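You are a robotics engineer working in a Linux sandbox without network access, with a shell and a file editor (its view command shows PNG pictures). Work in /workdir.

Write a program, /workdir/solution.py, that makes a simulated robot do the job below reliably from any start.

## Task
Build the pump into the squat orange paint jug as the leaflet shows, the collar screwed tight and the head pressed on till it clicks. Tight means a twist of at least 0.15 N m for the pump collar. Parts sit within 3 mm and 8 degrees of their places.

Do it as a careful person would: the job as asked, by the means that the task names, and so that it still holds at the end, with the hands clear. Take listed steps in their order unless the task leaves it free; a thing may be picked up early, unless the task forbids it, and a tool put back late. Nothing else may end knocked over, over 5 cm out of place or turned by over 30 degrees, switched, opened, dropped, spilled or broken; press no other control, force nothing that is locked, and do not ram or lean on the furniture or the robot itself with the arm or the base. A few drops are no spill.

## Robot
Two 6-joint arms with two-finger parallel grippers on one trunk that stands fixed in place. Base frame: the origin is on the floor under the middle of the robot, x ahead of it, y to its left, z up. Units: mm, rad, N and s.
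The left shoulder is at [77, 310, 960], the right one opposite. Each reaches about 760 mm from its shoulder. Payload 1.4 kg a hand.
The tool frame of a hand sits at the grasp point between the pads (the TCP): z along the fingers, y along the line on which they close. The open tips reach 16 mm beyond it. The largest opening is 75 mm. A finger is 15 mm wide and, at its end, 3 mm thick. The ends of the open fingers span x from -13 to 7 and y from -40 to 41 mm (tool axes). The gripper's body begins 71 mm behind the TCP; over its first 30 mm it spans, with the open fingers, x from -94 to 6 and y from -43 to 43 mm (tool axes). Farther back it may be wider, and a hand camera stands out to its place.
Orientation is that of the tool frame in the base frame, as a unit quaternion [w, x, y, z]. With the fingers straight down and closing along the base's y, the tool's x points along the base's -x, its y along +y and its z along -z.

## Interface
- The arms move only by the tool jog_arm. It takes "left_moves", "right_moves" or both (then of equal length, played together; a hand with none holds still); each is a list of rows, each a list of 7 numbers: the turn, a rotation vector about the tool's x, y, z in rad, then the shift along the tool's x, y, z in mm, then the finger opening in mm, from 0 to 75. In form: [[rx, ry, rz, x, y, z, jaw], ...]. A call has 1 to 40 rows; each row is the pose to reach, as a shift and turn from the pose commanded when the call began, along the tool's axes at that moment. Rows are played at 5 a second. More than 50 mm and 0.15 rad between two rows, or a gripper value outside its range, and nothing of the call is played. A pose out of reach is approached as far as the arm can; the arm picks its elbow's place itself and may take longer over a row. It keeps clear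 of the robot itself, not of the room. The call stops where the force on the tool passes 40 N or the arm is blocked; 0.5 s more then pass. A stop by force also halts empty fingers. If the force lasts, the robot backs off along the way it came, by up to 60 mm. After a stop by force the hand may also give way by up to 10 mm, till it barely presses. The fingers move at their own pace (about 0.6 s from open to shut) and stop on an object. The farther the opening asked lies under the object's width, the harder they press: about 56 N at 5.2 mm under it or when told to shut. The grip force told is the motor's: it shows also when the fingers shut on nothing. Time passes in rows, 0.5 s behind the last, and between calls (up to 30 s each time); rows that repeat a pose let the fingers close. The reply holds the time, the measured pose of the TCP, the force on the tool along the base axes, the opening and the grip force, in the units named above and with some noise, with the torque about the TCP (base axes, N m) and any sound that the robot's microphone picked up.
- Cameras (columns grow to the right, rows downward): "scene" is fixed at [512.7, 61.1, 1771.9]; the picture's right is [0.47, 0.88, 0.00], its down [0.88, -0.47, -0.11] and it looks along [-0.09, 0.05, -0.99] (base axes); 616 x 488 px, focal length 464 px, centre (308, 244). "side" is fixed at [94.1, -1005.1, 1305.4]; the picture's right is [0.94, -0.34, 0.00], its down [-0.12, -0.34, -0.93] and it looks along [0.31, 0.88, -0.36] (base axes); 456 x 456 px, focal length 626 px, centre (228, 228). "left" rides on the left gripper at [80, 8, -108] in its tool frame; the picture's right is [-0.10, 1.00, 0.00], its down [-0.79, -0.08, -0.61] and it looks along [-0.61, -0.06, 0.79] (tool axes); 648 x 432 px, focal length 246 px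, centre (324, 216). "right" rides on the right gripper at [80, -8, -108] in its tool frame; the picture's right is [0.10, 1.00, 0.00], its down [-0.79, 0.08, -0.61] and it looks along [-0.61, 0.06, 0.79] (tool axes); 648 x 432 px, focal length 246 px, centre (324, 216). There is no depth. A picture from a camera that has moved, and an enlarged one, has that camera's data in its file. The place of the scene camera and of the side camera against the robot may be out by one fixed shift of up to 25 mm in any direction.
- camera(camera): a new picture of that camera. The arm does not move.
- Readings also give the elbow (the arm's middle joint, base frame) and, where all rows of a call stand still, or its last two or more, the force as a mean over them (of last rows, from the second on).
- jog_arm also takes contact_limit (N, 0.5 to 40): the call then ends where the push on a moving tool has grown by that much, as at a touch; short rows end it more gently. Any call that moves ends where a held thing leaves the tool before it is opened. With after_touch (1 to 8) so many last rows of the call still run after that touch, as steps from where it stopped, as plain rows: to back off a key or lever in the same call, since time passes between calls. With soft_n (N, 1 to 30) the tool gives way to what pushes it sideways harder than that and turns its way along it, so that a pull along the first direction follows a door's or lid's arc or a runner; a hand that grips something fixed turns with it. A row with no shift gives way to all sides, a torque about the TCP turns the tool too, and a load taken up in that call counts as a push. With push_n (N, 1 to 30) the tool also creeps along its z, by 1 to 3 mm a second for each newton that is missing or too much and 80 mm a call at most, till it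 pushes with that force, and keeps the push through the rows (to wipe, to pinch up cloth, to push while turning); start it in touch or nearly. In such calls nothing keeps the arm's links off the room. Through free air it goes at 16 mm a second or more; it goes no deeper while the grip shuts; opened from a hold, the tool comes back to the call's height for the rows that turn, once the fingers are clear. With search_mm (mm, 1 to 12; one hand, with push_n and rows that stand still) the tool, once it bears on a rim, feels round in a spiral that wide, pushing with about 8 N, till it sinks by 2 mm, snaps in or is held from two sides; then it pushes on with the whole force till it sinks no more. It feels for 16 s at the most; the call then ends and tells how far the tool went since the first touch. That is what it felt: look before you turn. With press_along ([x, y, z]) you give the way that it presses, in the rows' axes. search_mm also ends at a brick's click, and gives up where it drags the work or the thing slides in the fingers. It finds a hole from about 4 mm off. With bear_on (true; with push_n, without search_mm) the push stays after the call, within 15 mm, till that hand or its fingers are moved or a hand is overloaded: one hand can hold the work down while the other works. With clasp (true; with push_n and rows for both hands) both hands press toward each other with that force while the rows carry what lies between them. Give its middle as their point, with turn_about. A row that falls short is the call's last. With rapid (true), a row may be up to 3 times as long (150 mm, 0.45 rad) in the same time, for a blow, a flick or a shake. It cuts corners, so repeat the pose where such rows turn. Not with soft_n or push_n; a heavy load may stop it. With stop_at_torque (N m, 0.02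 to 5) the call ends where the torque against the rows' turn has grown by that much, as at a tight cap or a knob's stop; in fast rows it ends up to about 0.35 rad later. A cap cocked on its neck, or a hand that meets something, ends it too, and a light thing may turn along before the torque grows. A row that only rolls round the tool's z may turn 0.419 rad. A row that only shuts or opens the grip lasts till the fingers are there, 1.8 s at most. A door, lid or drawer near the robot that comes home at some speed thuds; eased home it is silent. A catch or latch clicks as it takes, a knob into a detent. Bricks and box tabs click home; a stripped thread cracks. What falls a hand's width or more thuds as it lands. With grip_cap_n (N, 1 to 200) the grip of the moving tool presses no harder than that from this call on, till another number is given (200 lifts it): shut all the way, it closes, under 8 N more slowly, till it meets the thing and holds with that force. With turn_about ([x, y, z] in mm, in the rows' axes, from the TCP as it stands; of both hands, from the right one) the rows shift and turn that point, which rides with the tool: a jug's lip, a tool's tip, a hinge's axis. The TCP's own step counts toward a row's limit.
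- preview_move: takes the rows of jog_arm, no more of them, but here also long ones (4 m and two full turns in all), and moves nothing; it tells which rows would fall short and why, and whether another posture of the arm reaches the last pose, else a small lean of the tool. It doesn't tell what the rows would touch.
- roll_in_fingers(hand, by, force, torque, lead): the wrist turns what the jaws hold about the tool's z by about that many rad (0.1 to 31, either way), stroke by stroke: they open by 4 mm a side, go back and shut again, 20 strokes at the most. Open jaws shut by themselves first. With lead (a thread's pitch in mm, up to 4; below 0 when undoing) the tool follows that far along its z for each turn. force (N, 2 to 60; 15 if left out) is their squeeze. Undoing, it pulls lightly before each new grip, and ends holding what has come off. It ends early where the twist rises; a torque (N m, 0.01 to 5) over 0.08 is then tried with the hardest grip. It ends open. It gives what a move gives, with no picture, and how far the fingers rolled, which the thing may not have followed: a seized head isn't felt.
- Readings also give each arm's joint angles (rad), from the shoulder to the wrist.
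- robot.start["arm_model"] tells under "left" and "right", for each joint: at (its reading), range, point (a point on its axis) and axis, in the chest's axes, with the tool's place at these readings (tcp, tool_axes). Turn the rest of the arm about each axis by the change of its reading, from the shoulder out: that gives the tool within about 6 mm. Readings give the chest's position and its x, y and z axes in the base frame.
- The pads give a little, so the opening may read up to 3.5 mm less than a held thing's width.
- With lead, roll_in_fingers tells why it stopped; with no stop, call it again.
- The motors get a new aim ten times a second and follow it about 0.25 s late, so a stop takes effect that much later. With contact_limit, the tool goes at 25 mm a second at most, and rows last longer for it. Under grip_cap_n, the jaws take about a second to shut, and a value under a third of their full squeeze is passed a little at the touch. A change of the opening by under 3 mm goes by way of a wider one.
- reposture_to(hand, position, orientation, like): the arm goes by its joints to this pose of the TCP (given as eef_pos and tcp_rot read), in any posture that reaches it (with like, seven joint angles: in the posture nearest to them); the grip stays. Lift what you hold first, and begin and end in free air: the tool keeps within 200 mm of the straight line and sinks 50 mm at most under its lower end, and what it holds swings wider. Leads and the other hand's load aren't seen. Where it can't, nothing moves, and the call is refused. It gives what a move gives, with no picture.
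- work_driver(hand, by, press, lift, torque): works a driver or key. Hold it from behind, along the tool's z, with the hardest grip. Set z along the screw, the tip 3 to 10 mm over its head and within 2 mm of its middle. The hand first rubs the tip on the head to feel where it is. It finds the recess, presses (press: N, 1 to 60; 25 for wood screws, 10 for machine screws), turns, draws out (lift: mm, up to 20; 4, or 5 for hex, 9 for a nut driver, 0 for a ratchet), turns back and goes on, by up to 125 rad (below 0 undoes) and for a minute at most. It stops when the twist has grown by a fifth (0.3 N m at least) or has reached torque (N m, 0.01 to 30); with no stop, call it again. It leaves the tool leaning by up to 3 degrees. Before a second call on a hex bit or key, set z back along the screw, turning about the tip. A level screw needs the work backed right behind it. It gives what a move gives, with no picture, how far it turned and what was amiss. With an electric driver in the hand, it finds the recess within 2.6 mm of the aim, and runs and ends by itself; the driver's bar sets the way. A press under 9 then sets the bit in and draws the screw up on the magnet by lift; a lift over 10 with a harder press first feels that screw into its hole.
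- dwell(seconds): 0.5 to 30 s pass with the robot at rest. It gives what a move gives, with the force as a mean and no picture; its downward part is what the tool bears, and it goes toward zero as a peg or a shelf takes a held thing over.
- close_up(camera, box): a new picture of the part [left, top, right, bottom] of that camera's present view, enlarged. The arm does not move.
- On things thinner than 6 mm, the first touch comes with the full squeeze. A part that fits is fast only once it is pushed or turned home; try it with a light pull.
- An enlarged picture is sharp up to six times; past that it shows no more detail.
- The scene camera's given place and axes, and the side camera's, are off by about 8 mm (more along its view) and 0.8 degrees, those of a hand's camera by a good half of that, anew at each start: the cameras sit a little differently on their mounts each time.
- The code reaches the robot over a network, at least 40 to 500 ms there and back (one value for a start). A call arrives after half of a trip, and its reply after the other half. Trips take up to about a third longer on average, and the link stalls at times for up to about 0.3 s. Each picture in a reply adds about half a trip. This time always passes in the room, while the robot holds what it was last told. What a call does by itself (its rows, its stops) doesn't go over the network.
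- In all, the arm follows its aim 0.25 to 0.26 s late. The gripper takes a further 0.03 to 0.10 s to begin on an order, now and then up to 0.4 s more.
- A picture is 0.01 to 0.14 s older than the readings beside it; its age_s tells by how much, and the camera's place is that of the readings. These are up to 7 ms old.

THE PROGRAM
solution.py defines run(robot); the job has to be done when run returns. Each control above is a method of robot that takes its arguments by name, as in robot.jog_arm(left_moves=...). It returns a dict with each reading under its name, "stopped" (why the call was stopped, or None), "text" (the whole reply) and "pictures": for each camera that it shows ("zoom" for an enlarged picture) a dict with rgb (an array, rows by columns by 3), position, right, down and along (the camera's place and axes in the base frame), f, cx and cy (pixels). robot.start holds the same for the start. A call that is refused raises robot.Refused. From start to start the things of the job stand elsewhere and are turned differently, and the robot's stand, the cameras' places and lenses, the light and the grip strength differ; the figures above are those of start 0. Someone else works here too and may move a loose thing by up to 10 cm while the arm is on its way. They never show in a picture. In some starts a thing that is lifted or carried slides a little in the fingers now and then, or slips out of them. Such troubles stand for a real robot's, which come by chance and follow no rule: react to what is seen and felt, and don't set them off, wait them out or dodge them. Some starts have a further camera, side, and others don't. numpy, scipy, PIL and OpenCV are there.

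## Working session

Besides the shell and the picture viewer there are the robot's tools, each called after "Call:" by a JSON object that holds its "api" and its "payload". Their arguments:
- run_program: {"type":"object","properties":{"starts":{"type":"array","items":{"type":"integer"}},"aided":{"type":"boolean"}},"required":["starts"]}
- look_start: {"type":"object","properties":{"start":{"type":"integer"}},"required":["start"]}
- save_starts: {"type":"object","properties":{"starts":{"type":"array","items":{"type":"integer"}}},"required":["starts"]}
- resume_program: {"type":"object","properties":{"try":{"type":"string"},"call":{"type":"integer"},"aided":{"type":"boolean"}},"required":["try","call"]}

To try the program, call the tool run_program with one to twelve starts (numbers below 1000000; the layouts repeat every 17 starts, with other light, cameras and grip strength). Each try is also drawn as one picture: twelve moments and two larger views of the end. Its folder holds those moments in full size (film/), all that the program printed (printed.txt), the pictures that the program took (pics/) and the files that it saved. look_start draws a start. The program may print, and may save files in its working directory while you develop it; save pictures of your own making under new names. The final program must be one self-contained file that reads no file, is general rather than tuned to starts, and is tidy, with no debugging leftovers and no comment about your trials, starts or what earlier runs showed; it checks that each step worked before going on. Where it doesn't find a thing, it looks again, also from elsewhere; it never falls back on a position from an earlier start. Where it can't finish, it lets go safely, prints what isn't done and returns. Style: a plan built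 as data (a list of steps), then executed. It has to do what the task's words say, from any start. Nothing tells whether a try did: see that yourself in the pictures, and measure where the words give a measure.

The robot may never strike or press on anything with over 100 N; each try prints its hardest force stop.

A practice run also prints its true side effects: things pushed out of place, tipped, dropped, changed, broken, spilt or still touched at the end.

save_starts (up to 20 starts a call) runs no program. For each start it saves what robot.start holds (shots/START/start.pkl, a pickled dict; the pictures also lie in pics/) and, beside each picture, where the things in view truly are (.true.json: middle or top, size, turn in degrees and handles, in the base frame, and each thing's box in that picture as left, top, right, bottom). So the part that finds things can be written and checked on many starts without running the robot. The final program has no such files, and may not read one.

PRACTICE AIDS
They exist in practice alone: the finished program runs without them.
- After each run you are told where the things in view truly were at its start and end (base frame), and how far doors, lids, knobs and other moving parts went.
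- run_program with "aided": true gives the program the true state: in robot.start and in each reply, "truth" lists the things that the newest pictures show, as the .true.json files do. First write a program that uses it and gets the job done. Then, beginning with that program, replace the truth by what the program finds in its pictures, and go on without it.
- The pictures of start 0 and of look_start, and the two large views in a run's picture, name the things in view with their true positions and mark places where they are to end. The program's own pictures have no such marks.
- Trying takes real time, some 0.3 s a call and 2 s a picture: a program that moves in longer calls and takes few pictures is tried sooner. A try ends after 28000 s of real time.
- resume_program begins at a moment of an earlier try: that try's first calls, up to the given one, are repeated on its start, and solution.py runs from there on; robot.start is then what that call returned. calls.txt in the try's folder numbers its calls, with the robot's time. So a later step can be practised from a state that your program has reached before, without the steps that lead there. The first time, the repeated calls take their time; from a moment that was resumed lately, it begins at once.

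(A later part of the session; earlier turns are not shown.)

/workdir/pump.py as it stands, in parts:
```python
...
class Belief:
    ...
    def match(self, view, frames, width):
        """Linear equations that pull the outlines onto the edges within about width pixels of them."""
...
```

Call:
{"api": "run_program", "payload": {"starts": [1020,1021,1022,1023,1024,1025,1026,1027,1028,1029,1034,1036]}}

```text
start 1020: the program crashed; ended at 119 s after 52 calls; force stops 0; side effects: none; picture: runs/032_start1020/film.png
truly, at the start (base frame, mm): squat paint jug middle [612.0, -81.0, 807.0], turned -88.0 degrees; pump barrel middle [500.0, 181.0, 820.0], turned -96.0 degrees; valve ball middle [437.0, 112.0, 761.0], turned 174.0 degrees; pump spring middle [492.0, 106.0, 769.0], turned 174.0 degrees; pump piston middle [445.0, 187.0, 787.0], turned 174.0 degrees; dose ring middle [508.0, -175.0, 746.0], turned -169.0 degrees; pump collar middle [442.0, -209.0, 756.0], turned -73.0 degrees; pump head middle [530.0, -267.0, 776.0], turned -4.0 degrees; peg block middle [531.0, -261.0, 758.0], turned -94.0 degrees; drying board middle [471.0, 149.0, 787.0], turned -96.0 degrees
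truly, at the end (base frame, mm): squat paint jug middle [612.0, -81.0, 807.0], turned -88.0 degrees; pump barrel middle [612.0, -81.0, 820.0], turned -107.0 degrees; valve ball middle [437.0, 113.0, 761.0], turned 175.0 degrees; pump spring middle [491.0, 108.0, 769.0], turned 175.0 degrees; pump piston middle [444.0, 187.0, 787.0], turned 175.0 degrees; dose ring middle [508.0, -175.0, 746.0], turned -169.0 degrees; pump collar middle [442.0, -209.0, 756.0], turned -73.0 degrees; pump head middle [530.0, -267.0, 776.0], turned -4.0 degrees; pump leaflet middle [782.0, -20.0, 873.0], turned -90.0 degrees; peg block middle [531.0, -261.0, 758.0], turned -94.0 degrees; drying board middle [470.0, 150.0, 787.0], turned -95.0 degrees
TROUBLE call 48 pic 25 Trouble('the barrel slipped out of the fingers')
Traceback (most recent call last):
  File "solution.py", line 4, in run
    J=Dev(robot); go(J)
                  ~~^^^
  File "/workdir/dev.py", line 102, in go
    if J.attempt(step,*args):
       ~~~~~~~~~^^^^^^^^^^^^
  File "/workdir/pump.py", line 1908, in attempt
    step(self, *arguments)
    ~~~~^^^^^^^^^^^^^^^^^^
  File "/workdir/pump.py", line 1769, in insert
    arm, spin = self.offer(part)
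                ~~~~~~~~~~^^^^^^
  File "/workdir/pump.py", line 1656, in offer
    arm = self.pick(part)
  File "/workdir/pump.py", line 1608, in pick
    self.reach_for(part, arm, grip)
    ~~~~~~~~~~~~~~^^^^^^^^^^^^^^^^^
  File "/workdir/pump.py", line 1586, in reach_for
    self.look_round(arm, thing)
    ~~~~~~~~~~~~~~~^^^^^^^^^^^^
  File "/workdir/pump.py", line 1379, in look_round
    report = self.fit(view, list({subject, self.base_of(subject)}))
  File "/workdir/pump.py", line 1205, in fit
    if merit(best, subjects) > 0.85 and not misfits(best, subjects, 0.78):
                                            ~~~~~~~^^^^^^^^^^^^^^^^^^^^^^
  File "/workdir/pump.py", line 946, in misfits
    return [thing for thing in things if report[thing][0] >= 14 and report[thing][1] < least]
                                         ~~~~~~^^^^^^^
KeyError: <pump.Frame object at 0x7f8c9191edd0>

start 1021: the program ran to its end; ended at 806 s after 410 calls; force stops 0; side effects: pump piston is still touched; picture: runs/032_start1021/film.png
truly, at the start (base frame, mm): squat paint jug middle [604.0, -36.0, 807.0], turned -94.0 degrees; pump barrel middle [486.0, 133.0, 820.0], turned -99.0 degrees; valve ball middle [420.0, 68.0, 761.0], turned 171.0 degrees; pump spring middle [474.0, 59.0, 769.0], turned 171.0 degrees; pump piston middle [432.0, 142.0, 787.0], turned 171.0 degrees; dose ring middle [491.0, -247.0, 746.0], turned -158.0 degrees; pump collar middle [521.0, -177.0, 756.0], turned -89.0 degrees; pump head middle [612.0, -182.0, 776.0], turned 9.0 degrees; drying board middle [456.0, 103.0, 787.0], turned -99.0 degrees; peg block middle [611.0, -176.0, 758.0], turned -81.0 degrees
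truly, at the end (base frame, mm): squat paint jug middle [604.0, -37.0, 807.0], turned -94.0 degrees; pump barrel middle [605.0, -38.0, 820.0], turned -104.0 degrees; valve ball middle [605.0, -38.0, 821.0], turned 163.0 degrees; pump spring middle [606.0, -38.0, 848.0], turned 164.0 degrees; pump piston middle [600.0, -40.0, 951.0], turned -179.0 degrees; dose ring middle [491.0, -247.0, 746.0], turned -158.0 degrees; pump collar middle [521.0, -177.0, 756.0], turned -89.0 degrees; pump head middle [612.0, -182.0, 776.0], turned 9.0 degrees; peg block middle [611.0, -176.0, 758.0], turned -81.0 degrees; pump leaflet middle [781.0, -48.0, 873.0], turned -88.0 degrees; drying board middle [455.0, 103.0, 787.0], turned -99.0 degrees
TROUBLE call 239 pic 112 Trouble('the piston keeps catching on the barrel')
TROUBLE call 322 pic 175 Trouble('the piston keeps catching on the barrel')
TROUBLE call 385 pic 228 Trouble('the piston keeps catching on the barrel')
TROUBLE call 391 pic 232 Lost('lost sight of the jug')
TROUBLE call 410 pic 251 Lost('lost sight of the barrel')
GAVE UP at put the piston on the spring

start 1022: the program ran to its end; ended at 904 s after 429 calls; force stops 0; side effects: none; picture: runs/032_start1022/film.png
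truly, at the start (base frame, mm): squat paint jug middle [601.0, -59.0, 807.0], turned -59.0 degrees; pump barrel middle [483.0, 197.0, 820.0], turned -71.0 degrees; valve ball middle [456.0, 108.0, 761.0], turned -161.0 degrees; pump spring middle [508.0, 126.0, 769.0], turned -161.0 degrees; pump piston middle [431.0, 179.0, 787.0], turned -161.0 degrees; dose ring middle [445.0, -314.0, 746.0], turned 158.0 degrees; pump collar middle [460.0, -72.0, 756.0], turned -90.0 degrees; pump head middle [505.0, -240.0, 776.0], turned -6.0 degrees; drying board middle [471.0, 156.0, 787.0], turned -71.0 degrees; peg block middle [506.0, -234.0, 758.0], turned -96.0 degrees
truly, at the end (base frame, mm): squat paint jug middle [601.0, -54.0, 807.0], turned -70.0 degrees; pump barrel middle [601.0, -55.0, 820.0], turned -146.0 degrees; valve ball middle [601.0, -55.0, 821.0], turned 97.0 degrees; pump spring middle [601.0, -55.0, 848.0], turned 112.0 degrees; pump piston middle [601.0, -55.0, 900.0], turned 123.0 degrees; dose ring middle [601.0, -54.0, 900.0], turned 177.0 degrees; pump collar middle [601.0, -54.0, 877.0], turned -48.0 degrees; pump head middle [576.0, -65.0, 936.0], turned -68.0 degrees; peg block middle [504.0, -233.0, 758.0], turned -94.0 degrees; drying board middle [470.0, 156.0, 787.0], turned -70.0 degrees
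finished: calls 429 t 903.8 real 1852

start 1023: the program ran to its end; ended at 937 s after 444 calls; force stops 0; side effects: none; picture: runs/032_start1023/film.png
truly, at the start (base frame, mm): squat paint jug middle [601.0, -25.0, 807.0], turned -86.0 degrees; pump barrel middle [474.0, 198.0, 820.0], turned -105.0 degrees; valve ball middle [401.0, 139.0, 761.0], turned 165.0 degrees; pump spring middle [455.0, 125.0, 769.0], turned 165.0 degrees; pump piston middle [421.0, 212.0, 787.0], turned 165.0 degrees; dose ring middle [479.0, -302.0, 746.0], turned -172.0 degrees; pump collar middle [488.0, -181.0, 756.0], turned -82.0 degrees; pump head middle [609.0, -184.0, 776.0], turned 18.0 degrees; drying board middle [441.0, 170.0, 787.0], turned -105.0 degrees; peg block middle [607.0, -178.0, 758.0], turned -72.0 degrees
truly, at the end (base frame, mm): squat paint jug middle [604.0, -21.0, 807.0], turned -120.0 degrees; pump barrel middle [605.0, -21.0, 820.0], turned -157.0 degrees; valve ball middle [605.0, -21.0, 821.0], turned -19.0 degrees; pump spring middle [605.0, -21.0, 848.0], turned 117.0 degrees; pump piston middle [604.0, -21.0, 900.0], turned 57.0 degrees; dose ring middle [604.0, -22.0, 900.0], turned -145.0 degrees; pump collar middle [604.0, -21.0, 877.0], turned 20.0 degrees; pump head middle [580.0, -10.0, 936.0], turned -116.0 degrees; drying board middle [440.0, 171.0, 787.0], turned -104.0 degrees
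finished: calls 444 t 937.1 real 1864

start 1024: the program ran to its end; ended at 960 s after 439 calls; force stops 0; side effects: none; picture: runs/032_start1024/film.png
truly, at the start (base frame, mm): squat paint jug middle [595.0, -62.0, 807.0], turned -150.0 degrees; pump barrel middle [581.0, 141.0, 820.0], turned -127.0 degrees; valve ball middle [492.0, 114.0, 761.0], turned 143.0 degrees; pump spring middle [536.0, 81.0, 769.0], turned 143.0 degrees; pump piston middle [538.0, 174.0, 787.0], turned 143.0 degrees; dose ring middle [301.0, -88.0, 746.0], turned 142.0 degrees; pump collar middle [372.0, -30.0, 756.0], turned -159.0 degrees; pump head middle [405.0, -137.0, 776.0], turned -28.0 degrees; peg block middle [408.0, -131.0, 758.0], turned -118.0 degrees; drying board middle [540.0, 128.0, 787.0], turned -127.0 degrees
truly, at the end (base frame, mm): squat paint jug middle [593.0, -59.0, 807.0], turned -159.0 degrees; pump barrel middle [593.0, -59.0, 820.0], turned -158.0 degrees; valve ball middle [593.0, -59.0, 821.0], turned 142.0 degrees; pump spring middle [594.0, -59.0, 848.0], turned 130.0 degrees; pump piston middle [593.0, -59.0, 900.0], turned 5.0 degrees; dose ring middle [593.0, -59.0, 900.0], turned 72.0 degrees; pump collar middle [593.0, -59.0, 877.0], turned -18.0 degrees; pump head middle [582.0, -34.0, 937.0], turned -157.0 degrees; peg block middle [408.0, -131.0, 758.0], turned -118.0 degrees; drying board middle [539.0, 129.0, 787.0], turned -127.0 degrees
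TROUBLE call 119 pic 55 Lost('lost sight of the barrel')
finished: calls 439 t 959.7 real 1920

start 1025: the program ran to its end; ended at 872 s after 429 calls; force stops 0; side effects: none; picture: runs/032_start1025/film.png
truly, at the start (base frame, mm): squat paint jug middle [555.0, -93.0, 807.0], turned -116.0 degrees; pump barrel middle [507.0, 103.0, 820.0], turned -93.0 degrees; valve ball middle [448.0, 32.0, 761.0], turned 177.0 degrees; pump spring middle [503.0, 29.0, 769.0], turned 177.0 degrees; pump piston middle [452.0, 107.0, 787.0], turned 177.0 degrees; dose ring middle [427.0, -298.0, 746.0], turned -175.0 degrees; pump collar middle [437.0, -189.0, 756.0], turned -74.0 degrees; pump head middle [570.0, -241.0, 776.0], turned -18.0 degrees; peg block middle [572.0, -235.0, 758.0], turned -108.0 degrees; drying board middle [480.0, 70.0, 787.0], turned -93.0 degrees
truly, at the end (base frame, mm): squat paint jug middle [553.0, -93.0, 807.0], turned -128.0 degrees; pump barrel middle [553.0, -93.0, 820.0], turned -122.0 degrees; valve ball middle [553.0, -93.0, 821.0], turned 158.0 degrees; pump spring middle [553.0, -93.0, 848.0], turned 151.0 degrees; pump piston middle [553.0, -93.0, 900.0], turned 96.0 degrees; dose ring middle [553.0, -93.0, 900.0], turned -159.0 degrees; pump collar middle [553.0, -93.0, 877.0], turned 81.0 degrees; pump head middle [532.0, -77.0, 936.0], turned -126.0 degrees; peg block middle [570.0, -235.0, 758.0], turned -106.0 degrees; drying board middle [479.0, 71.0, 787.0], turned -92.0 degrees
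TROUBLE call 358 pic 154 Lost('lost sight of the jug')
TROUBLE call 365 pic 162 Lost('lost sight of the jug')
finished: calls 429 t 872.4 real 1861

start 1026: the program ran to its end; ended at 765 s after 354 calls; force stops 0; side effects: pump head is still touched; picture: runs/032_start1026/film.png
truly, at the start (base frame, mm): squat paint jug middle [599.0, -41.0, 807.0], turned -85.0 degrees; pump barrel middle [482.0, 173.0, 820.0], turned -93.0 degrees; valve ball middle [423.0, 101.0, 761.0], turned 177.0 degrees; pump spring middle [478.0, 98.0, 769.0], turned 177.0 degrees; pump piston middle [427.0, 176.0, 787.0], turned 177.0 degrees; dose ring middle [394.0, -185.0, 746.0], turned -156.0 degrees; pump collar middle [465.0, -59.0, 756.0], turned -100.0 degrees; pump head middle [577.0, -189.0, 776.0], turned -2.0 degrees; peg block middle [577.0, -182.0, 758.0], turned -92.0 degrees; drying board middle [455.0, 139.0, 787.0], turned -93.0 degrees
truly, at the end (base frame, mm): squat paint jug middle [598.0, -37.0, 807.0], turned -98.0 degrees; pump barrel middle [599.0, -37.0, 820.0], turned 162.0 degrees; valve ball middle [599.0, -37.0, 821.0], turned 22.0 degrees; pump spring middle [599.0, -37.0, 848.0], turned 138.0 degrees; pump piston middle [598.0, -37.0, 900.0], turned 175.0 degrees; dose ring middle [598.0, -38.0, 900.0], turned -107.0 degrees; pump collar middle [598.0, -37.0, 877.0], turned 58.0 degrees; pump head middle [586.0, -59.0, 967.0], turned -31.0 degrees; pump leaflet middle [767.0, -80.0, 873.0], turned -90.0 degrees; drying board middle [454.0, 140.0, 787.0], turned -93.0 degrees; peg block middle [578.0, -184.0, 758.0], turned -92.0 degrees
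TROUBLE call 350 pic 144 Trouble("the way is out of the right arm's reach")
TROUBLE call 351 pic 145 Trouble("the jug is out of the right hand's reach")
TROUBLE call 352 pic 146 Trouble("the jug is out of the right hand's reach")
TROUBLE call 353 pic 147 Trouble("the jug is out of the right hand's reach")
TROUBLE call 354 pic 148 Trouble("the jug is out of the right hand's reach")
GAVE UP at press the head on till it clicks

start 1027: the program ran to its end; ended at 702 s after 368 calls; force stops 0; side effects: none; picture: runs/032_start1027/film.png
truly, at the start (base frame, mm): squat paint jug middle [556.0, -31.0, 807.0], turned -69.0 degrees; pump barrel middle [542.0, 193.0, 820.0], turned -74.0 degrees; valve ball middle [509.0, 106.0, 761.0], turned -164.0 degrees; pump spring middle [562.0, 121.0, 769.0], turned -164.0 degrees; pump piston middle [489.0, 178.0, 787.0], turned -164.0 degrees; dose ring middle [455.0, -281.0, 746.0], turned -176.0 degrees; pump collar middle [476.0, -218.0, 756.0], turned -109.0 degrees; pump head middle [569.0, -271.0, 776.0], turned 5.0 degrees; peg block middle [569.0, -264.0, 758.0], turned -85.0 degrees
truly, at the end (base frame, mm): squat paint jug middle [556.0, -31.0, 807.0], turned -69.0 degrees; pump barrel middle [555.0, -31.0, 820.0], turned -99.0 degrees; valve ball middle [555.0, -31.0, 821.0], turned 173.0 degrees; pump spring middle [556.0, -31.0, 848.0], turned 154.0 degrees; pump piston middle [555.0, -31.0, 900.0], turned -173.0 degrees; dose ring middle [455.0, -281.0, 746.0], turned -176.0 degrees; pump collar middle [476.0, -218.0, 756.0], turned -109.0 degrees; pump head middle [569.0, -271.0, 776.0], turned 5.0 degrees; drying board middle [526.0, 153.0, 787.0], turned -74.0 degrees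; pump leaflet middle [754.0, -77.0, 873.0], turned -89.0 degrees; peg block middle [569.0, -264.0, 758.0], turned -85.0 degrees
TROUBLE call 233 pic 124 Trouble('the piston keeps catching on the barrel')
TROUBLE call 262 pic 147 Lost('lost sight of the piston')
TROUBLE call 295 pic 168 Trouble('the piston rests -2.6 mm off its seat')
TROUBLE call 335 pic 185 Trouble('the piston rests -2.7 mm off its seat')
TROUBLE call 368 pic 200 Trouble('the piston rests -2.7 mm off its seat')
GAVE UP at put the piston on the spring

start 1028: the program ran to its end; ended at 889 s after 444 calls; force stops 0; side effects: none; picture: runs/032_start1028/film.png
truly, at the start (base frame, mm): squat paint jug middle [538.0, -79.0, 807.0], turned -73.0 degrees; pump barrel middle [578.0, 125.0, 820.0], turned -114.0 degrees; valve ball middle [497.0, 80.0, 761.0], turned 156.0 degrees; pump spring middle [547.0, 57.0, 769.0], turned 156.0 degrees; pump piston middle [528.0, 148.0, 787.0], turned 156.0 degrees; dose ring middle [389.0, -267.0, 746.0], turned 167.0 degrees; pump collar middle [405.0, -188.0, 756.0], turned -80.0 degrees; pump head middle [521.0, -277.0, 776.0], turned 6.0 degrees; drying board middle [541.0, 104.0, 787.0], turned -114.0 degrees; peg block middle [521.0, -270.0, 758.0], turned -84.0 degrees
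truly, at the end (base frame, mm): squat paint jug middle [537.0, -77.0, 807.0], turned -78.0 degrees; pump barrel middle [538.0, -77.0, 820.0], turned -141.0 degrees; valve ball middle [538.0, -77.0, 821.0], turned -179.0 degrees; pump spring middle [538.0, -78.0, 848.0], turned 139.0 degrees; pump piston middle [538.0, -77.0, 900.0], turned 107.0 degrees; dose ring middle [538.0, -77.0, 900.0], turned 147.0 degrees; pump collar middle [537.0, -77.0, 877.0], turned 77.0 degrees; pump head middle [512.0, -83.0, 936.0], turned -77.0 degrees; peg block middle [521.0, -270.0, 758.0], turned -85.0 degrees; drying board middle [541.0, 104.0, 787.0], turned -114.0 degrees
TROUBLE call 364 pic 166 Lost('lost sight of the jug')
TROUBLE call 371 pic 174 Lost('lost sight of the jug')
TROUBLE call 377 pic 182 Lost('lost sight of the jug')
TROUBLE call 383 pic 190 Lost('lost sight of the jug')
finished: calls 444 t 888.9 real 1929

start 1029: the program ran to its end; ended at 1083 s after 424 calls; force stops 0; side effects: none; picture: runs/032_start1029/film.png
truly, at the start (base frame, mm): squat paint jug middle [555.0, -52.0, 807.0], turned -105.0 degrees; pump barrel middle [532.0, 157.0, 820.0], turned -111.0 degrees; valve ball middle [454.0, 106.0, 761.0], turned 159.0 degrees; pump spring middle [506.0, 87.0, 769.0], turned 159.0 degrees; pump piston middle [481.0, 176.0, 787.0], turned 159.0 degrees; dose ring middle [440.0, -313.0, 746.0], turned 143.0 degrees; pump collar middle [432.0, -140.0, 756.0], turned -95.0 degrees; pump head middle [580.0, -219.0, 776.0], turned -15.0 degrees; drying board middle [497.0, 133.0, 787.0], turned -111.0 degrees; peg block middle [582.0, -212.0, 758.0], turned -105.0 degrees
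truly, at the end (base frame, mm): squat paint jug middle [555.0, -49.0, 807.0], turned -111.0 degrees; pump barrel middle [556.0, -50.0, 820.0], turned -127.0 degrees; valve ball middle [556.0, -50.0, 821.0], turned 149.0 degrees; pump spring middle [555.0, -50.0, 848.0], turned 151.0 degrees; pump piston middle [555.0, -49.0, 900.0], turned 71.0 degrees; dose ring middle [555.0, -49.0, 900.0], turned 174.0 degrees; pump collar middle [555.0, -49.0, 877.0], turned 83.0 degrees; pump head middle [530.0, -40.0, 936.0], turned -109.0 degrees; drying board middle [494.0, 134.0, 787.0], turned -110.0 degrees; peg block middle [582.0, -213.0, 758.0], turned -106.0 degrees
TROUBLE call 150 pic 76 Lost('lost sight of the collar')
finished: calls 424 t 1082.9 real 2038

start 1034: the program ran to its end; ended at 951 s after 387 calls; force stops 0; side effects: none; picture: runs/032_start1034/film.png
truly, at the start (base frame, mm): squat paint jug middle [542.0, -64.0, 807.0], turned -104.0 degrees; pump barrel middle [516.0, 200.0, 820.0], turned -91.0 degrees; valve ball middle [460.0, 125.0, 761.0], turned 179.0 degrees; pump spring middle [515.0, 125.0, 769.0], turned 179.0 degrees; pump piston middle [461.0, 200.0, 787.0], turned 179.0 degrees; dose ring middle [505.0, -167.0, 746.0], turned 159.0 degrees; pump collar middle [410.0, -207.0, 756.0], turned -62.0 degrees; pump head middle [524.0, -274.0, 776.0], turned -38.0 degrees; drying board middle [491.0, 165.0, 787.0], turned -91.0 degrees; peg block middle [528.0, -269.0, 758.0], turned -128.0 degrees
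truly, at the end (base frame, mm): squat paint jug middle [544.0, -55.0, 807.0], turned -119.0 degrees; pump barrel middle [544.0, -56.0, 820.0], turned -156.0 degrees; valve ball middle [544.0, -56.0, 821.0], turned 171.0 degrees; pump spring middle [544.0, -56.0, 848.0], turned 112.0 degrees; pump piston middle [544.0, -55.0, 900.0], turned 49.0 degrees; dose ring middle [544.0, -55.0, 900.0], turned 168.0 degrees; pump collar middle [544.0, -55.0, 877.0], turned -8.0 degrees; pump head middle [521.0, -43.0, 936.0], turned -118.0 degrees; drying board middle [489.0, 165.0, 787.0], turned -90.0 degrees; peg block middle [527.0, -269.0, 758.0], turned -128.0 degrees
finished: calls 387 t 950.9 real 1871

start 1036: the program ran to its end; ended at 887 s after 426 calls; force stops 0; side effects: none; picture: runs/032_start1036/film.png
truly, at the start (base frame, mm): squat paint jug middle [560.0, -56.0, 807.0], turned -100.0 degrees; pump barrel middle [560.0, 161.0, 820.0], turned -102.0 degrees; valve ball middle [490.0, 99.0, 761.0], turned 168.0 degrees; pump spring middle [544.0, 87.0, 769.0], turned 168.0 degrees; pump piston middle [506.0, 172.0, 787.0], turned 168.0 degrees; dose ring middle [552.0, -155.0, 746.0], turned 154.0 degrees; pump collar middle [406.0, -193.0, 756.0], turned -109.0 degrees; pump head middle [571.0, -256.0, 776.0], turned -12.0 degrees
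truly, at the end (base frame, mm): squat paint jug middle [560.0, -52.0, 807.0], turned -115.0 degrees; pump barrel middle [560.0, -53.0, 820.0], turned -149.0 degrees; valve ball middle [560.0, -53.0, 821.0], turned 131.0 degrees; pump spring middle [561.0, -53.0, 848.0], turned 126.0 degrees; pump piston middle [561.0, -52.0, 900.0], turned 71.0 degrees; dose ring middle [560.0, -52.0, 900.0], turned 163.0 degrees; pump collar middle [560.0, -52.0, 877.0], turned -58.0 degrees; pump head middle [536.0, -42.0, 936.0], turned -112.0 degrees; peg block middle [571.0, -250.0, 758.0], turned -101.0 degrees; drying board middle [527.0, 132.0, 787.0], turned -101.0 degrees
finished: calls 426 t 886.5 real 1907
```

```bash
cd /workdir; echo "#### 1020"; grep -B14 -A8 "TROUBLE" runs/032_start1020/dev.log | cut -c1-190; echo "#### 1026"; awk '/===== 9/,0' runs/032_start1026/dev.log | cut -c1-200 | head -40
```

```text
#### 1020
  #34 drive l 5 asked [  2.4   4.1 -11.8] err [-1.3 -1.7  0.6] F [-0.6  0.2  0.6] w 25.3 q3 1.3
  #38 settle l True calls 5 from [-1.7 -3.7 11.9] left [-0.2  0.   1.4] tol 0.7 2.0
p019 #39 right f1473 1.1s dtool [0.2 0.1 0.4] held [ 0.  -0.   0.5 -0.   0.   0. ] jug:426/0.98 barrel:218/0.97 rightF:22/0.95
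p020 #40 left f776 0.7s dtool [-0.1 -2.   0.4] held [ 0.   0.  -1.   0.  -0.  -0.1] jug:355/0.96 barrel:279/0.97
  #41 settle l True calls 1 from [-0.4 -1.3  0.6] left [-0.3 -0.6  0. ] tol 0.7 2.0
p021 #42 right f1473 0.7s dtool [-0.  0. -0.] held [-0.1  0.  -0.1 -0.   0.1  0. ] jug:426/0.98 barrel:216/0.98 rightF:22/0.95
p022 #43 left f774 0.7s dtool [ 0.  -0.2  0.2] held [ 0.1 -0.  -0.   0.  -0.  -0. ] jug:356/0.97 barrel:272/0.97
  #44 bear l 6 push 0 asked [  0.7   1.4 -14. ] err [-0.1 -0.2  1.6] F [-1.  -0.6  2.2] T10 [0.3 0.1 0.3] w 25.3
p023 #45 right f1166 1.0s dtool [ 0.   0.1 -0. ] held [-1.4  0.  -0.4  0.1  0.1 -0.1] jug:224/0.98 barrel:413/0.95 leftF:62/0.93 rightF:122/0.94
SINK barrel 75.7 -14.0 -> 64.7 off 0.4 tilt 0.3
  #46 bear l 6 push 0 asked [ -0.    0.2 -14. ] err [-0.6 -0.2  1.4] F [ 0.  -0.4  1.1] T10 [0.5 0.2 0.2] w 25.3
p024 #47 right f1337 0.8s dtool [-0.  0. -0.] held [ 0.   0.   0.1 -0.1 -0.   0.2] jug:256/0.97 barrel:411/0.96 leftF:9/0.97 leftF:88/0.98 rightF:93/0.92
SINK barrel 64.7 -14.0 -> 52.1 off 0.7 tilt 0.4
  #48 EVENT jog_arm ['stopped in row 8 (left hand): the held thing left the tool; the commanded pose is now the measured one']
TROUBLE call 48 pic 25 Trouble('the barrel slipped out of the fingers')
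  #49 jaws l 14.0 -> 14.2 F [0.2 0.3 0.2] grip 0.1
GRIP barrel right lean 55 yaw 20
  #50 drive l 35 asked [-302.6  469.2   56.8] err [ 0.5  0.7 -2.2] F [ 1.7 -0.1  0.9] w 14.2 q3 2.1
  #51 drive r 14 asked [52.2 90.5 30.2] err [-3.8 -1.7 -4.6] F [-0.6  0.6 -0.8] w 55.9 q3 1.4
p025 #52 right f245 0.7s dtool [ 0.1  2.6 -3.1] jug:155/0.83 rightF:68/1.00 rightF:70/0.98
#### 1026
===== 9 press the head on till it clicks
p136 #329 left f906 0.8s dtool [ 0.  -1.8  0.4] jug:162/0.97 collar:149/0.99 head:189/0.96 block:166/0.96
LABEL -98.6 sd 0.38 None
GRIP head right lean 50 yaw 48
  #330 drive r 18 asked [ -21.5 -129.2 -101.1] err [-2.6  1.1  0.9] F [-3.1 -0.6 -0.2] w 62.8 q3 1.6
p137 #331 right f245 0.6s dtool [-0.5 -1.3  1.7] jug:83/0.94 piston:11/1.00 collar:37/0.97 ring:8/0.99 head:171/0.95 board:195/0.98 block:54/0.98 rightF:72/0.99 rightF:74/0.97
  #332 drive r 9 asked [  3.9  -2.7 -32.7] err [1.  0.8 0.5] F [ 0.1 -0.4  0.3] w 46.6 q3 1.6
  #332 settle r True calls 1 from [-3.9  2.6 32.6] left [1.1 0.8 0.5] tol 2.0 2.5
p138 #333 right f647 0.7s dtool [-0.2 -0.3  0.2] jug:154/0.93 head:475/0.86 block:105/0.92 rightF:101/0.98 rightF:119/0.98
  #334 drive r 6 asked [ -0.6  -0.3 -15.3] err [1.9 0.5 1.7] F [-0.2 -0.4  1.1] w 46.6 q3 1.6
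  #336 settle r True calls 3 from [ 0.6  0.3 15.3] left [-0.6  0.3  0.2] tol 1.5 2.5
p139 #337 right f833 1.0s dtool [ 0.6 -0.1 -0.5] jug:77/0.96 head:591/0.84 block:79/0.81 rightF:138/0.96 rightF:152/0.97
  #341 settle r True calls 4 from [0.  0.2 4.7] left [ 0.3 -0.9  0.8] tol 1.0 1.0
  #342 jaws r 0 -> 31.1 F [-1.6 -1.  -0.2] grip 52.7
  #343 drive r 10 asked [-0.  0. 40.] err [ 0.8 -1.  -2.3] F [-0.1  0.3 -0.3] w 31.1 q3 1.6
p140 #344 right f736 0.7s dtool [-0.1 -0.9 -0.2] held [-1.   0.   0.9 -0.2 -0.3 -0.2] jug:108/0.92 head:487/0.88 rightF:116/0.96 rightF:113/0.96
  #345 drive l 24 asked [-201.6  326.6   -2.1] err [0.1 0.3 1.5] F [3.3 1.1 2.4] w 74.8 q3 2.0
  #346 drive r 23 asked [ 15.5 131.2 156.5] err [-0.3 -0.6  0.3] F [ 3.2  1.4 -0.2] w 31.1 q3 1.0
p141 #347 right f245 0.6s dtool [ 0.6  0.3 -1.1] held [  1.3  -0.3  -0.7   1.  -11.3  -0.4] piston:41/0.98 collar:88/0.97 ring:49/0.95 head:167/0.95 rightF:67/0.97 rightF:66/0.98
  #348 drive l 24 asked [ 221.6 -313.7   32.2] err [-2.1  0.7 -1.1] F [-2.8  1.5 -2.3] w 74.8 q3 1.2
p142 #349 left f245 0.8s dtool [-0.9 -0.3  0.6] held [-0.3  0.   0.6 -0.2 -0.  -0.2] jug:42/1.00 piston:24/0.95 collar:67/0.94 ring:26/0.89 head:60/0.96 block:43/0.97 leftF:66/0.98 leftF:64/0.95 right
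p143 #350 left f1248 0.4s dtool [-0.5 -1.1  0.3] held [-0.  -0.1  0.1  0.1  0.7  0.5] piston:93/0.97 ring:30/0.98 head:323/0.88 leftF:135/0.97 rightF:78/0.96
TROUBLE call 350 pic 144 Trouble("the way is out of the right arm's reach")
p144 #351 left f842 0.7s dtool [-0.3  0.1 -0.3] held [-0.   0.   0.   0.1  0.   0. ] jug:134/0.99 collar:202/0.98 block:158/0.96
LABEL -98.2 sd 0.35 None
TROUBLE call 351 pic 145 Trouble("the jug is out of the right hand's reach")
p145 #352 left f842 0.8s dtool [ 0.  0. -0.] held [-0.  0.  0.  0.  0. -0.] jug:134/0.99 collar:203/0.98 block:158/0.96
LABEL -98.2 sd 0.35 None
TROUBLE call 352 pic 146 Trouble("the jug is out of the right hand's reach")
p146 #353 left f842 0.7s dtool [ 0.  -0.  -0.1] held [-0.  0.  0.  0.  0. -0.] jug:134/0.99 collar:203/0.98 block:158/0.96
LABEL -98.2 sd 0.35 None
TROUBLE call 353 pic 147 Trouble("the jug is out of the right hand's reach")
p147 #354 left f842 0.7s dtool [ 0.  -0.1 -0.1] held [-0.  0.  0.  0.  0. -0.] jug:134/1.00 collar:203/0.98 block:158/0.96
LABEL -98.2 sd 0.35 None
TROUBLE call 354 pic 148 Trouble("the jug is out of the right hand's reach")
GAVE UP at press the head on till it clicks
```

```bash
cd /workdir; cat > slides.py <<'E'
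import re,sys,glob,numpy as np
for f in sorted(sum([glob.glob('runs/%s*/dev.log'%a) for a in sys.argv[1:]],[])):
    step=''; out=[]
    for l in open(f):
        if l.startswith('====='): step=l.split()[1]
        m=re.match(r'(p\d+) #(\d+) (\w+) .*held \[([^\]]*)\]',l)
        if m:
            v=np.array(m.group(4).split(),float)
            if np.linalg.norm(v[:3])>3.5 or abs(v[4])>4: out.append('s%s %s %s(%.0f,%.0f,%.0f°)'%(step,m.group(1),m.group(3)[0],v[0],v[2],v[4]))
    print(f[5:-8],len(out),'; '.join(out[:9]))
E
python3 slides.py 032 031 030; echo "#### 1021"; awk '/===== 4/,0' runs/032_start1021/dev.log | cut -c1-170 | sed -n '10,62p'
```

```text
030_start1 5 s1 p025 r(7,1,19°); s1 p026 r(7,3,21°); s1 p027 r(2,-4,7°); s1 p030 r(0,2,7°); s1 p031 r(0,9,9°)
030_start10 5 s3 p041 l(-3,3,0°); s3 p042 r(-0,1,4°); s3 p045 r(-1,-0,-4°); s3 p049 r(1,0,7°); s3 p051 l(2,3,2°)
030_start12 0 
030_start4 4 s3 p038 r(-6,-2,-3°); s3 p039 l(-0,-4,2°); s8 p111 r(0,2,8°); s8 p113 l(-0,-0,-5°)
030_start6 0 
030_start8 1 s8 p117 r(0,-0,-4°)
031_start101 1 s9 p223 l(-1,3,-9°)
031_start13 0 
031_start14 18 s3 p075 l(-4,-1,-2°); s3 p076 r(-5,-1,10°); s3 p077 l(0,-4,-1°); s3 p093 r(1,0,9°); s3 p108 r(1,-4,1°); s3 p119 r(5,3,-4°); s3 p120 r(6,2,-6°); s3 p129 r(1,1,8°); s3 p141 r(2,1,-5°)
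031_start15 2 s1 p012 r(-6,-0,-1°); s1 p017 l(7,-2,2°)
031_start17 6 s1 p012 r(1,-4,0°); s1 p013 l(-0,4,-0°); s3 p046 l(-4,-3,-6°); s3 p049 l(-5,-1,4°); s3 p096 l(0,1,5°); s3 p097 r(2,4,1°)
031_start19 0 
031_start20 18 s1 p019 r(-5,-2,-0°); s1 p023 l(4,1,1°); s1 p028 s(4,4,4°); s1 p029 l(-4,-3,-2°); s1 p031 s(-2,-3,2°); s1 p034 l(2,5,-3°); s1 p036 r(0,-0,-5°); s3 p069 l(-3,4,3°); s3 p070 r(-4,0,4°)
031_start203 1 s5 p086 l(0,-1,4°)
031_start22 10 s1 p025 s(4,-2,1°); s1 p026 s(-5,-0,-0°); s1 p030 r(9,-2,5°); s1 p031 r(-18,-4,-3°); s1 p034 l(1,-4,4°); s1 p035 l(21,5,4°); s1 p036 s(2,-4,-3°); s1 p040 l(7,-3,-8°); s1 p041 l(7,31,-41°)
031_start24 1 s3 p042 l(-3,3,2°)
031_start26 1 s3 p042 l(-3,3,5°)
031_start28 1 s3 p045 l(-4,-0,3°)
032_start1020 0 
032_start1021 17 s4 p123 r(5,-2,2°); s4 p127 l(-5,3,-2°); s4 p128 l(-5,3,-2°); s4 p129 l(-6,3,-2°); s4 p136 r(3,2,1°); s4 p187 r(4,-1,1°); s4 p191 l(-3,2,-0°); s4 p192 l(-4,2,0°); s4 p197 r(4,-2,2°)
032_start1022 1 s2 p044 l(4,1,0°)
032_start1023 2 s3 p048 l(-4,5,3°); s3 p059 r(-1,2,4°)
032_start1024 2 s8 p136 r(0,2,8°); s8 p139 l(-1,-1,-6°)
032_start1025 0 
032_start1026 1 s9 p141 r(1,-1,-11°)
032_start1027 2 s3 p049 l(-3,3,6°); s3 p052 r(2,-1,-6°)
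032_start1028 1 s3 p045 l(-3,3,2°)
032_start1029 3 s3 p047 l(-4,4,7°); s3 p048 r(2,-3,-1°); s3 p050 r(0,1,-7°)
032_start1034 2 s3 p047 l(-4,4,8°); s3 p050 r(-0,-2,-7°)
032_start1036 1 s3 p050 l(-3,4,5°)
#### 1021
p059 #138 left f862 1.0s dtool [-1.  -0.4  0.1] jug:120/0.89 barrel:84/0.97 piston:159/0.98 head:157/0.89 board:188/0.98 block:141/0.87 leftF:166/0.95 leftF:146/0.97
  #141 settle l True calls 3 from [-0.3 -0.4  5.4] left [-0.4 -0.8 -0.5] tol 1.0 1.0
  #142 jaws l 0 -> 11.2 F [ 0.3  0.1 -0.3] grip 23.5
  #143 drive l 10 asked [-0. -0. 40.] err [-0.6 -0.4  0.8] F [-0.2 -0.5 -2. ] w 11.2 q3 2.5
p060 #144 left f742 1.0s dtool [ 0.3  0.2 -0.3] held [-0.3  0.1  0.  -0.2 -0.8  0.4] jug:126/0.94 barrel:17/0.92 piston:230/0.93 collar:62/0.95 head:139/0.90 board:301/0.
  #145 drive r 29 asked [-308.9 -360.8   39.2] err [ 2.1 -3.2  4.9] F [ 0.6 -1.2  0.3] w 32.7 q3 2.1
  #146 drive l 27 asked [ 174.2 -181.   118.4] err [-2.1  0.5  0.5] F [-3.8  3.2 -0.6] w 11.2 q3 1.1
p061 #147 left f245 0.7s dtool [ 0.8 -3.4 -5.3] held [-0.6  0.   1.1  0.1  1.3 -0.1] jug:27/0.92 barrel:175/0.93 piston:93/0.98 leftF:62/0.98 leftF:62/0.98
  #148 drive r 23 asked [262.4 263.4 -23. ] err [-0.5  2.2 -2.6] F [-2.5 -1.2 -0.3] w 74.9 q3 1.1
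p062 #149 right f245 1.0s dtool [ 1.1 -4.3  0.4] held [ 0.8  0.  -2.   0.  -1.1 -0. ] jug:83/0.95 barrel:87/0.93 piston:46/0.95 board:214/0.98 leftF:22/0.95 leftF:43/0.94
p063 #150 right f1071 0.4s dtool [-0.1 -0.3  0.2] held [-0.2 -0.   0.2 -0.   0.1  0. ] barrel:214/0.96 piston:209/0.96 leftF:24/0.88 leftF:82/0.87 rightF:74/0.88 rightF:1
  #151 drive l 5 asked [  0.    3.7 -13.8] err [ 0.3 -1.5  0.6] F [ 2.8 -2.2  0.5] w 11.2 q3 1.2
  #156 settle l True calls 6 from [-0.7 -3.  13.7] left [ 0.6 -0.2  1.3] tol 0.6 2.0
p064 #157 right f1473 1.1s dtool [ 0.   0.4 -0.1] held [ 0.   0.  -0.1 -0.   0.2  0. ] jug:185/0.95 barrel:366/0.96 piston:220/0.94
p065 #158 left f884 1.0s dtool [-1.3 -1.8  0.8] held [-0.2 -0.1  0.4  0.1  0.1 -0.2] jug:95/0.83 barrel:503/0.95 piston:214/0.93
  #161 settle l True calls 3 from [-1.7 -3.4  1.7] left [ 0.   0.3 -0.5] tol 0.6 2.0
p066 #162 right f1473 1.3s dtool [0.1 0.2 0. ] held [-0.  0.  0.  0. -0. -0.] jug:185/0.96 barrel:360/0.97 piston:221/0.92
p067 #163 left f884 1.2s dtool [ 0.1  0.7 -0.2] held [-0.  -0.   0.2  0.  -0.  -0. ] jug:122/0.78 barrel:450/0.93 piston:218/0.92
  #164 settle l True calls 1 from [ 0.5  0.9 -0.5] left [0.3 0.1 0.3] tol 0.6 2.0
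p068 #165 right f1473 1.3s dtool [0.1 0.1 0. ] held [-0.  0.  0.  0. -0. -0.] jug:185/0.95 barrel:369/0.97 piston:219/0.95
p069 #166 left f884 1.3s dtool [ 0.3  0.5 -0.1] held [ 0.  -0.   0.  -0.   0.1 -0. ] jug:122/0.81 barrel:449/0.94 piston:215/0.92
  #172 settle l True calls 6 from [0.8 0.6 0.4] left [ 0.5 -0.4  1.1] tol 0.6 2.0
p070 #173 right f1473 1.2s dtool [-0.   0.1  0. ] held [ 0.1 -0.  -0.2 -0.   0.  -0. ] jug:186/0.96 barrel:369/0.97 piston:218/0.94
p071 #174 left f889 0.8s dtool [-0.5 -0.9  0.2] held [-0.2 -0.   0.1  0.   0.1 -0. ] jug:102/0.79 barrel:451/0.95 piston:216/0.93
  #175 settle l True calls 1 from [-0.7 -1.3  0.9] left [0.3 0.1 1.4] tol 0.6 2.0
p072 #176 right f1473 1.0s dtool [0.1 0.1 0.1] held [-0.   0.   0.   0.  -0.1 -0. ] jug:177/0.96 barrel:388/0.97 piston:219/0.94
p073 #177 left f889 1.1s dtool [ 0.  -0.2  0.1] held [-0.  -0.  -0.   0.   0.1 -0. ] jug:105/0.81 barrel:478/0.94 piston:212/0.92
  #178 bear l 6 push 0 asked [ -0.8   1.2 -14.1] err [ 1.1 -2.9  8.3] F [ 3.2 -1.9  1. ] T10 [0.2 0.1 0.1] w 11.2
p074 #179 right f1140 1.0s dtool [-0.2 -0.  -0.1] held [-0.2  0.  -0.7  0.  -0.2 -0.1] jug:9/0.99 barrel:175/0.84 piston:193/0.95 leftF:30/0.89 leftF:113/0.96 rightF:54/0
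SINK piston 155.1 -14.0 -> 148.8 off 3.6 tilt 1.2
  #180 bear l 6 push 0 asked [  0.5   2.8 -13.8] err [ 0.9 -2.8 12.8] F [-3.9  1.7  1.7] T10 [ 0.9  1.  -0.1] w 11.2
p075 #181 right f1161 1.0s dtool [-0.1 -0.1 -0.4] held [ 0.   0.  -0.1  0.1  0.  -0.1] jug:11/0.94 barrel:170/0.66 piston:192/0.95 leftF:30/0.89 leftF:112/0.96 rightF:43/
p076 #181 right f1161 0.8s dtool [ 1.  -0.5  2.5] held [-0.4  0.1 -0.3  0.8 -0.1 -1.4] jug:8/0.77 barrel:163/0.79 piston:209/0.96 leftF:29/0.89 leftF:111/0.95 rightF:43/0
CATCH piston 148.8 -14.0 -> 152.1 off 4.4 tilt 2.7
  #182 bear l 4 push 0 asked [0.  0.  7.2] err [ 0.5 -0.9 -1. ] F [-0.3  0.8 -0.9] T10 [-0.2 -0.3  0.1] w 11.2
p077 #183 right f1473 1.2s dtool [0.2 0.7 0.4] held [-0.1 -0.   0.3  0.1  0.2 -0.2] jug:209/0.48 barrel:456/0.69 piston:232/0.94
p078 #183 right f1473 0.9s dtool [-1.4  0.5 -0. ] held [ 0.8 -0.  -0.5  0.2  0.6 -0.4] jug:186/0.61 barrel:453/0.97 piston:233/0.94
  #185 settle l True calls 2 from [ 3.4 -4.3  0.8] left [ 0.4 -0.1 -0.9] tol 0.6 2.0
p079 #186 right f1473 0.8s dtool [-0.3 -0.   0.1] held [ 0.   0.  -0.2  0.1  0.1 -0.1] jug:225/0.66 barrel:448/0.97 piston:220/0.92
p080 #187 left f869 1.2s dtool [-1.3 -0.7  0.4] held [-0.3  0.4  1.5 -0.7 -0.1  1.5] jug:138/0.59 barrel:515/0.91 piston:214/0.92
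  #190 settle l True calls 3 from [ 0.9  0.7 -0.3] left [ 0.3 -0.2 -0.2] tol 0.6 2.0
p081 #191 right f1473 1.0s dtool [-0.1 -0.   0.1] held [ 0.  -0.1  0.2 -0.1 -0.   0.1] jug:226/0.65 barrel:441/0.96 piston:222/0.92
p082 #192 left f884 1.1s dtool [-0.2 -0.   0. ] held [ 0.  -0.1  0.  -0.1 -0.1  0.1] jug:131/0.55 barrel:513/0.93 piston:218/0.92
  #193 bear l 6 push 0 asked [ -0.2   0.4 -14. ] err [ 2.  -1.2  8.5] F [0.1 0.1 3.6] T10 [ 0.3  0.9 -0.2] w 11.2
p083 #194 right f1161 0.9s dtool [-0.3  0.2 -0.4] held [-0.2 -0.  -0.8 -0.1 -0.1  0.1] barrel:187/0.61 piston:189/0.95 leftF:31/0.90 leftF:114/0.96 rightF:43/0.82 rightF:
p084 #194 right f1161 0.9s dtool [ 0.7 -0.1  1.5] held [-0.6  0.1 -1.   0.6 -0.3 -1. ] jug:7/0.72 barrel:191/0.85 piston:186/0.95 leftF:30/0.90 leftF:114/0.96 rightF:43/0
CATCH piston 156.1 -14.0 -> 153.1 off 3.1 tilt 1.8
  #195 bear l 5 push 0 asked [0.  0.  8.3] err [-0.4  0.4 -2.7] F [-0.5 -0.3 -2.4] T10 [-0.4 -0.3 -0.1] w 11.2
p085 #196 right f1473 1.0s dtool [ 0.3 -0.1  0.4] held [-0.1  0.   0.2  0.2  0.1 -0.3] jug:200/0.45 barrel:449/0.50 piston:234/0.93
p086 #196 right f1473 0.8s dtool [-2.3  0.5 -1.6] held [ 1.7 -0.  -0.4  0.4  0.9 -0.6] jug:193/0.48 barrel:439/0.95 piston:234/0.93
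  #200 settle l True calls 4 from [ 1.7 -1.8 -0.9] left [-0.7  0.1 -0.2] tol 0.6 2.0
p087 #201 right f1473 0.8s dtool [-0.3 -0.2  0.3] held [-0.   0.  -0.1  0.1 -0.1 -0.1] jug:223/0.50 barrel:464/0.95 piston:218/0.94
p088 #202 left f874 1.1s dtool [-1.1  0.5 -0.9] held [-1.1  0.3  1.2 -0.7 -0.4  1.4] jug:159/0.56 barrel:523/0.90 piston:207/0.88
```

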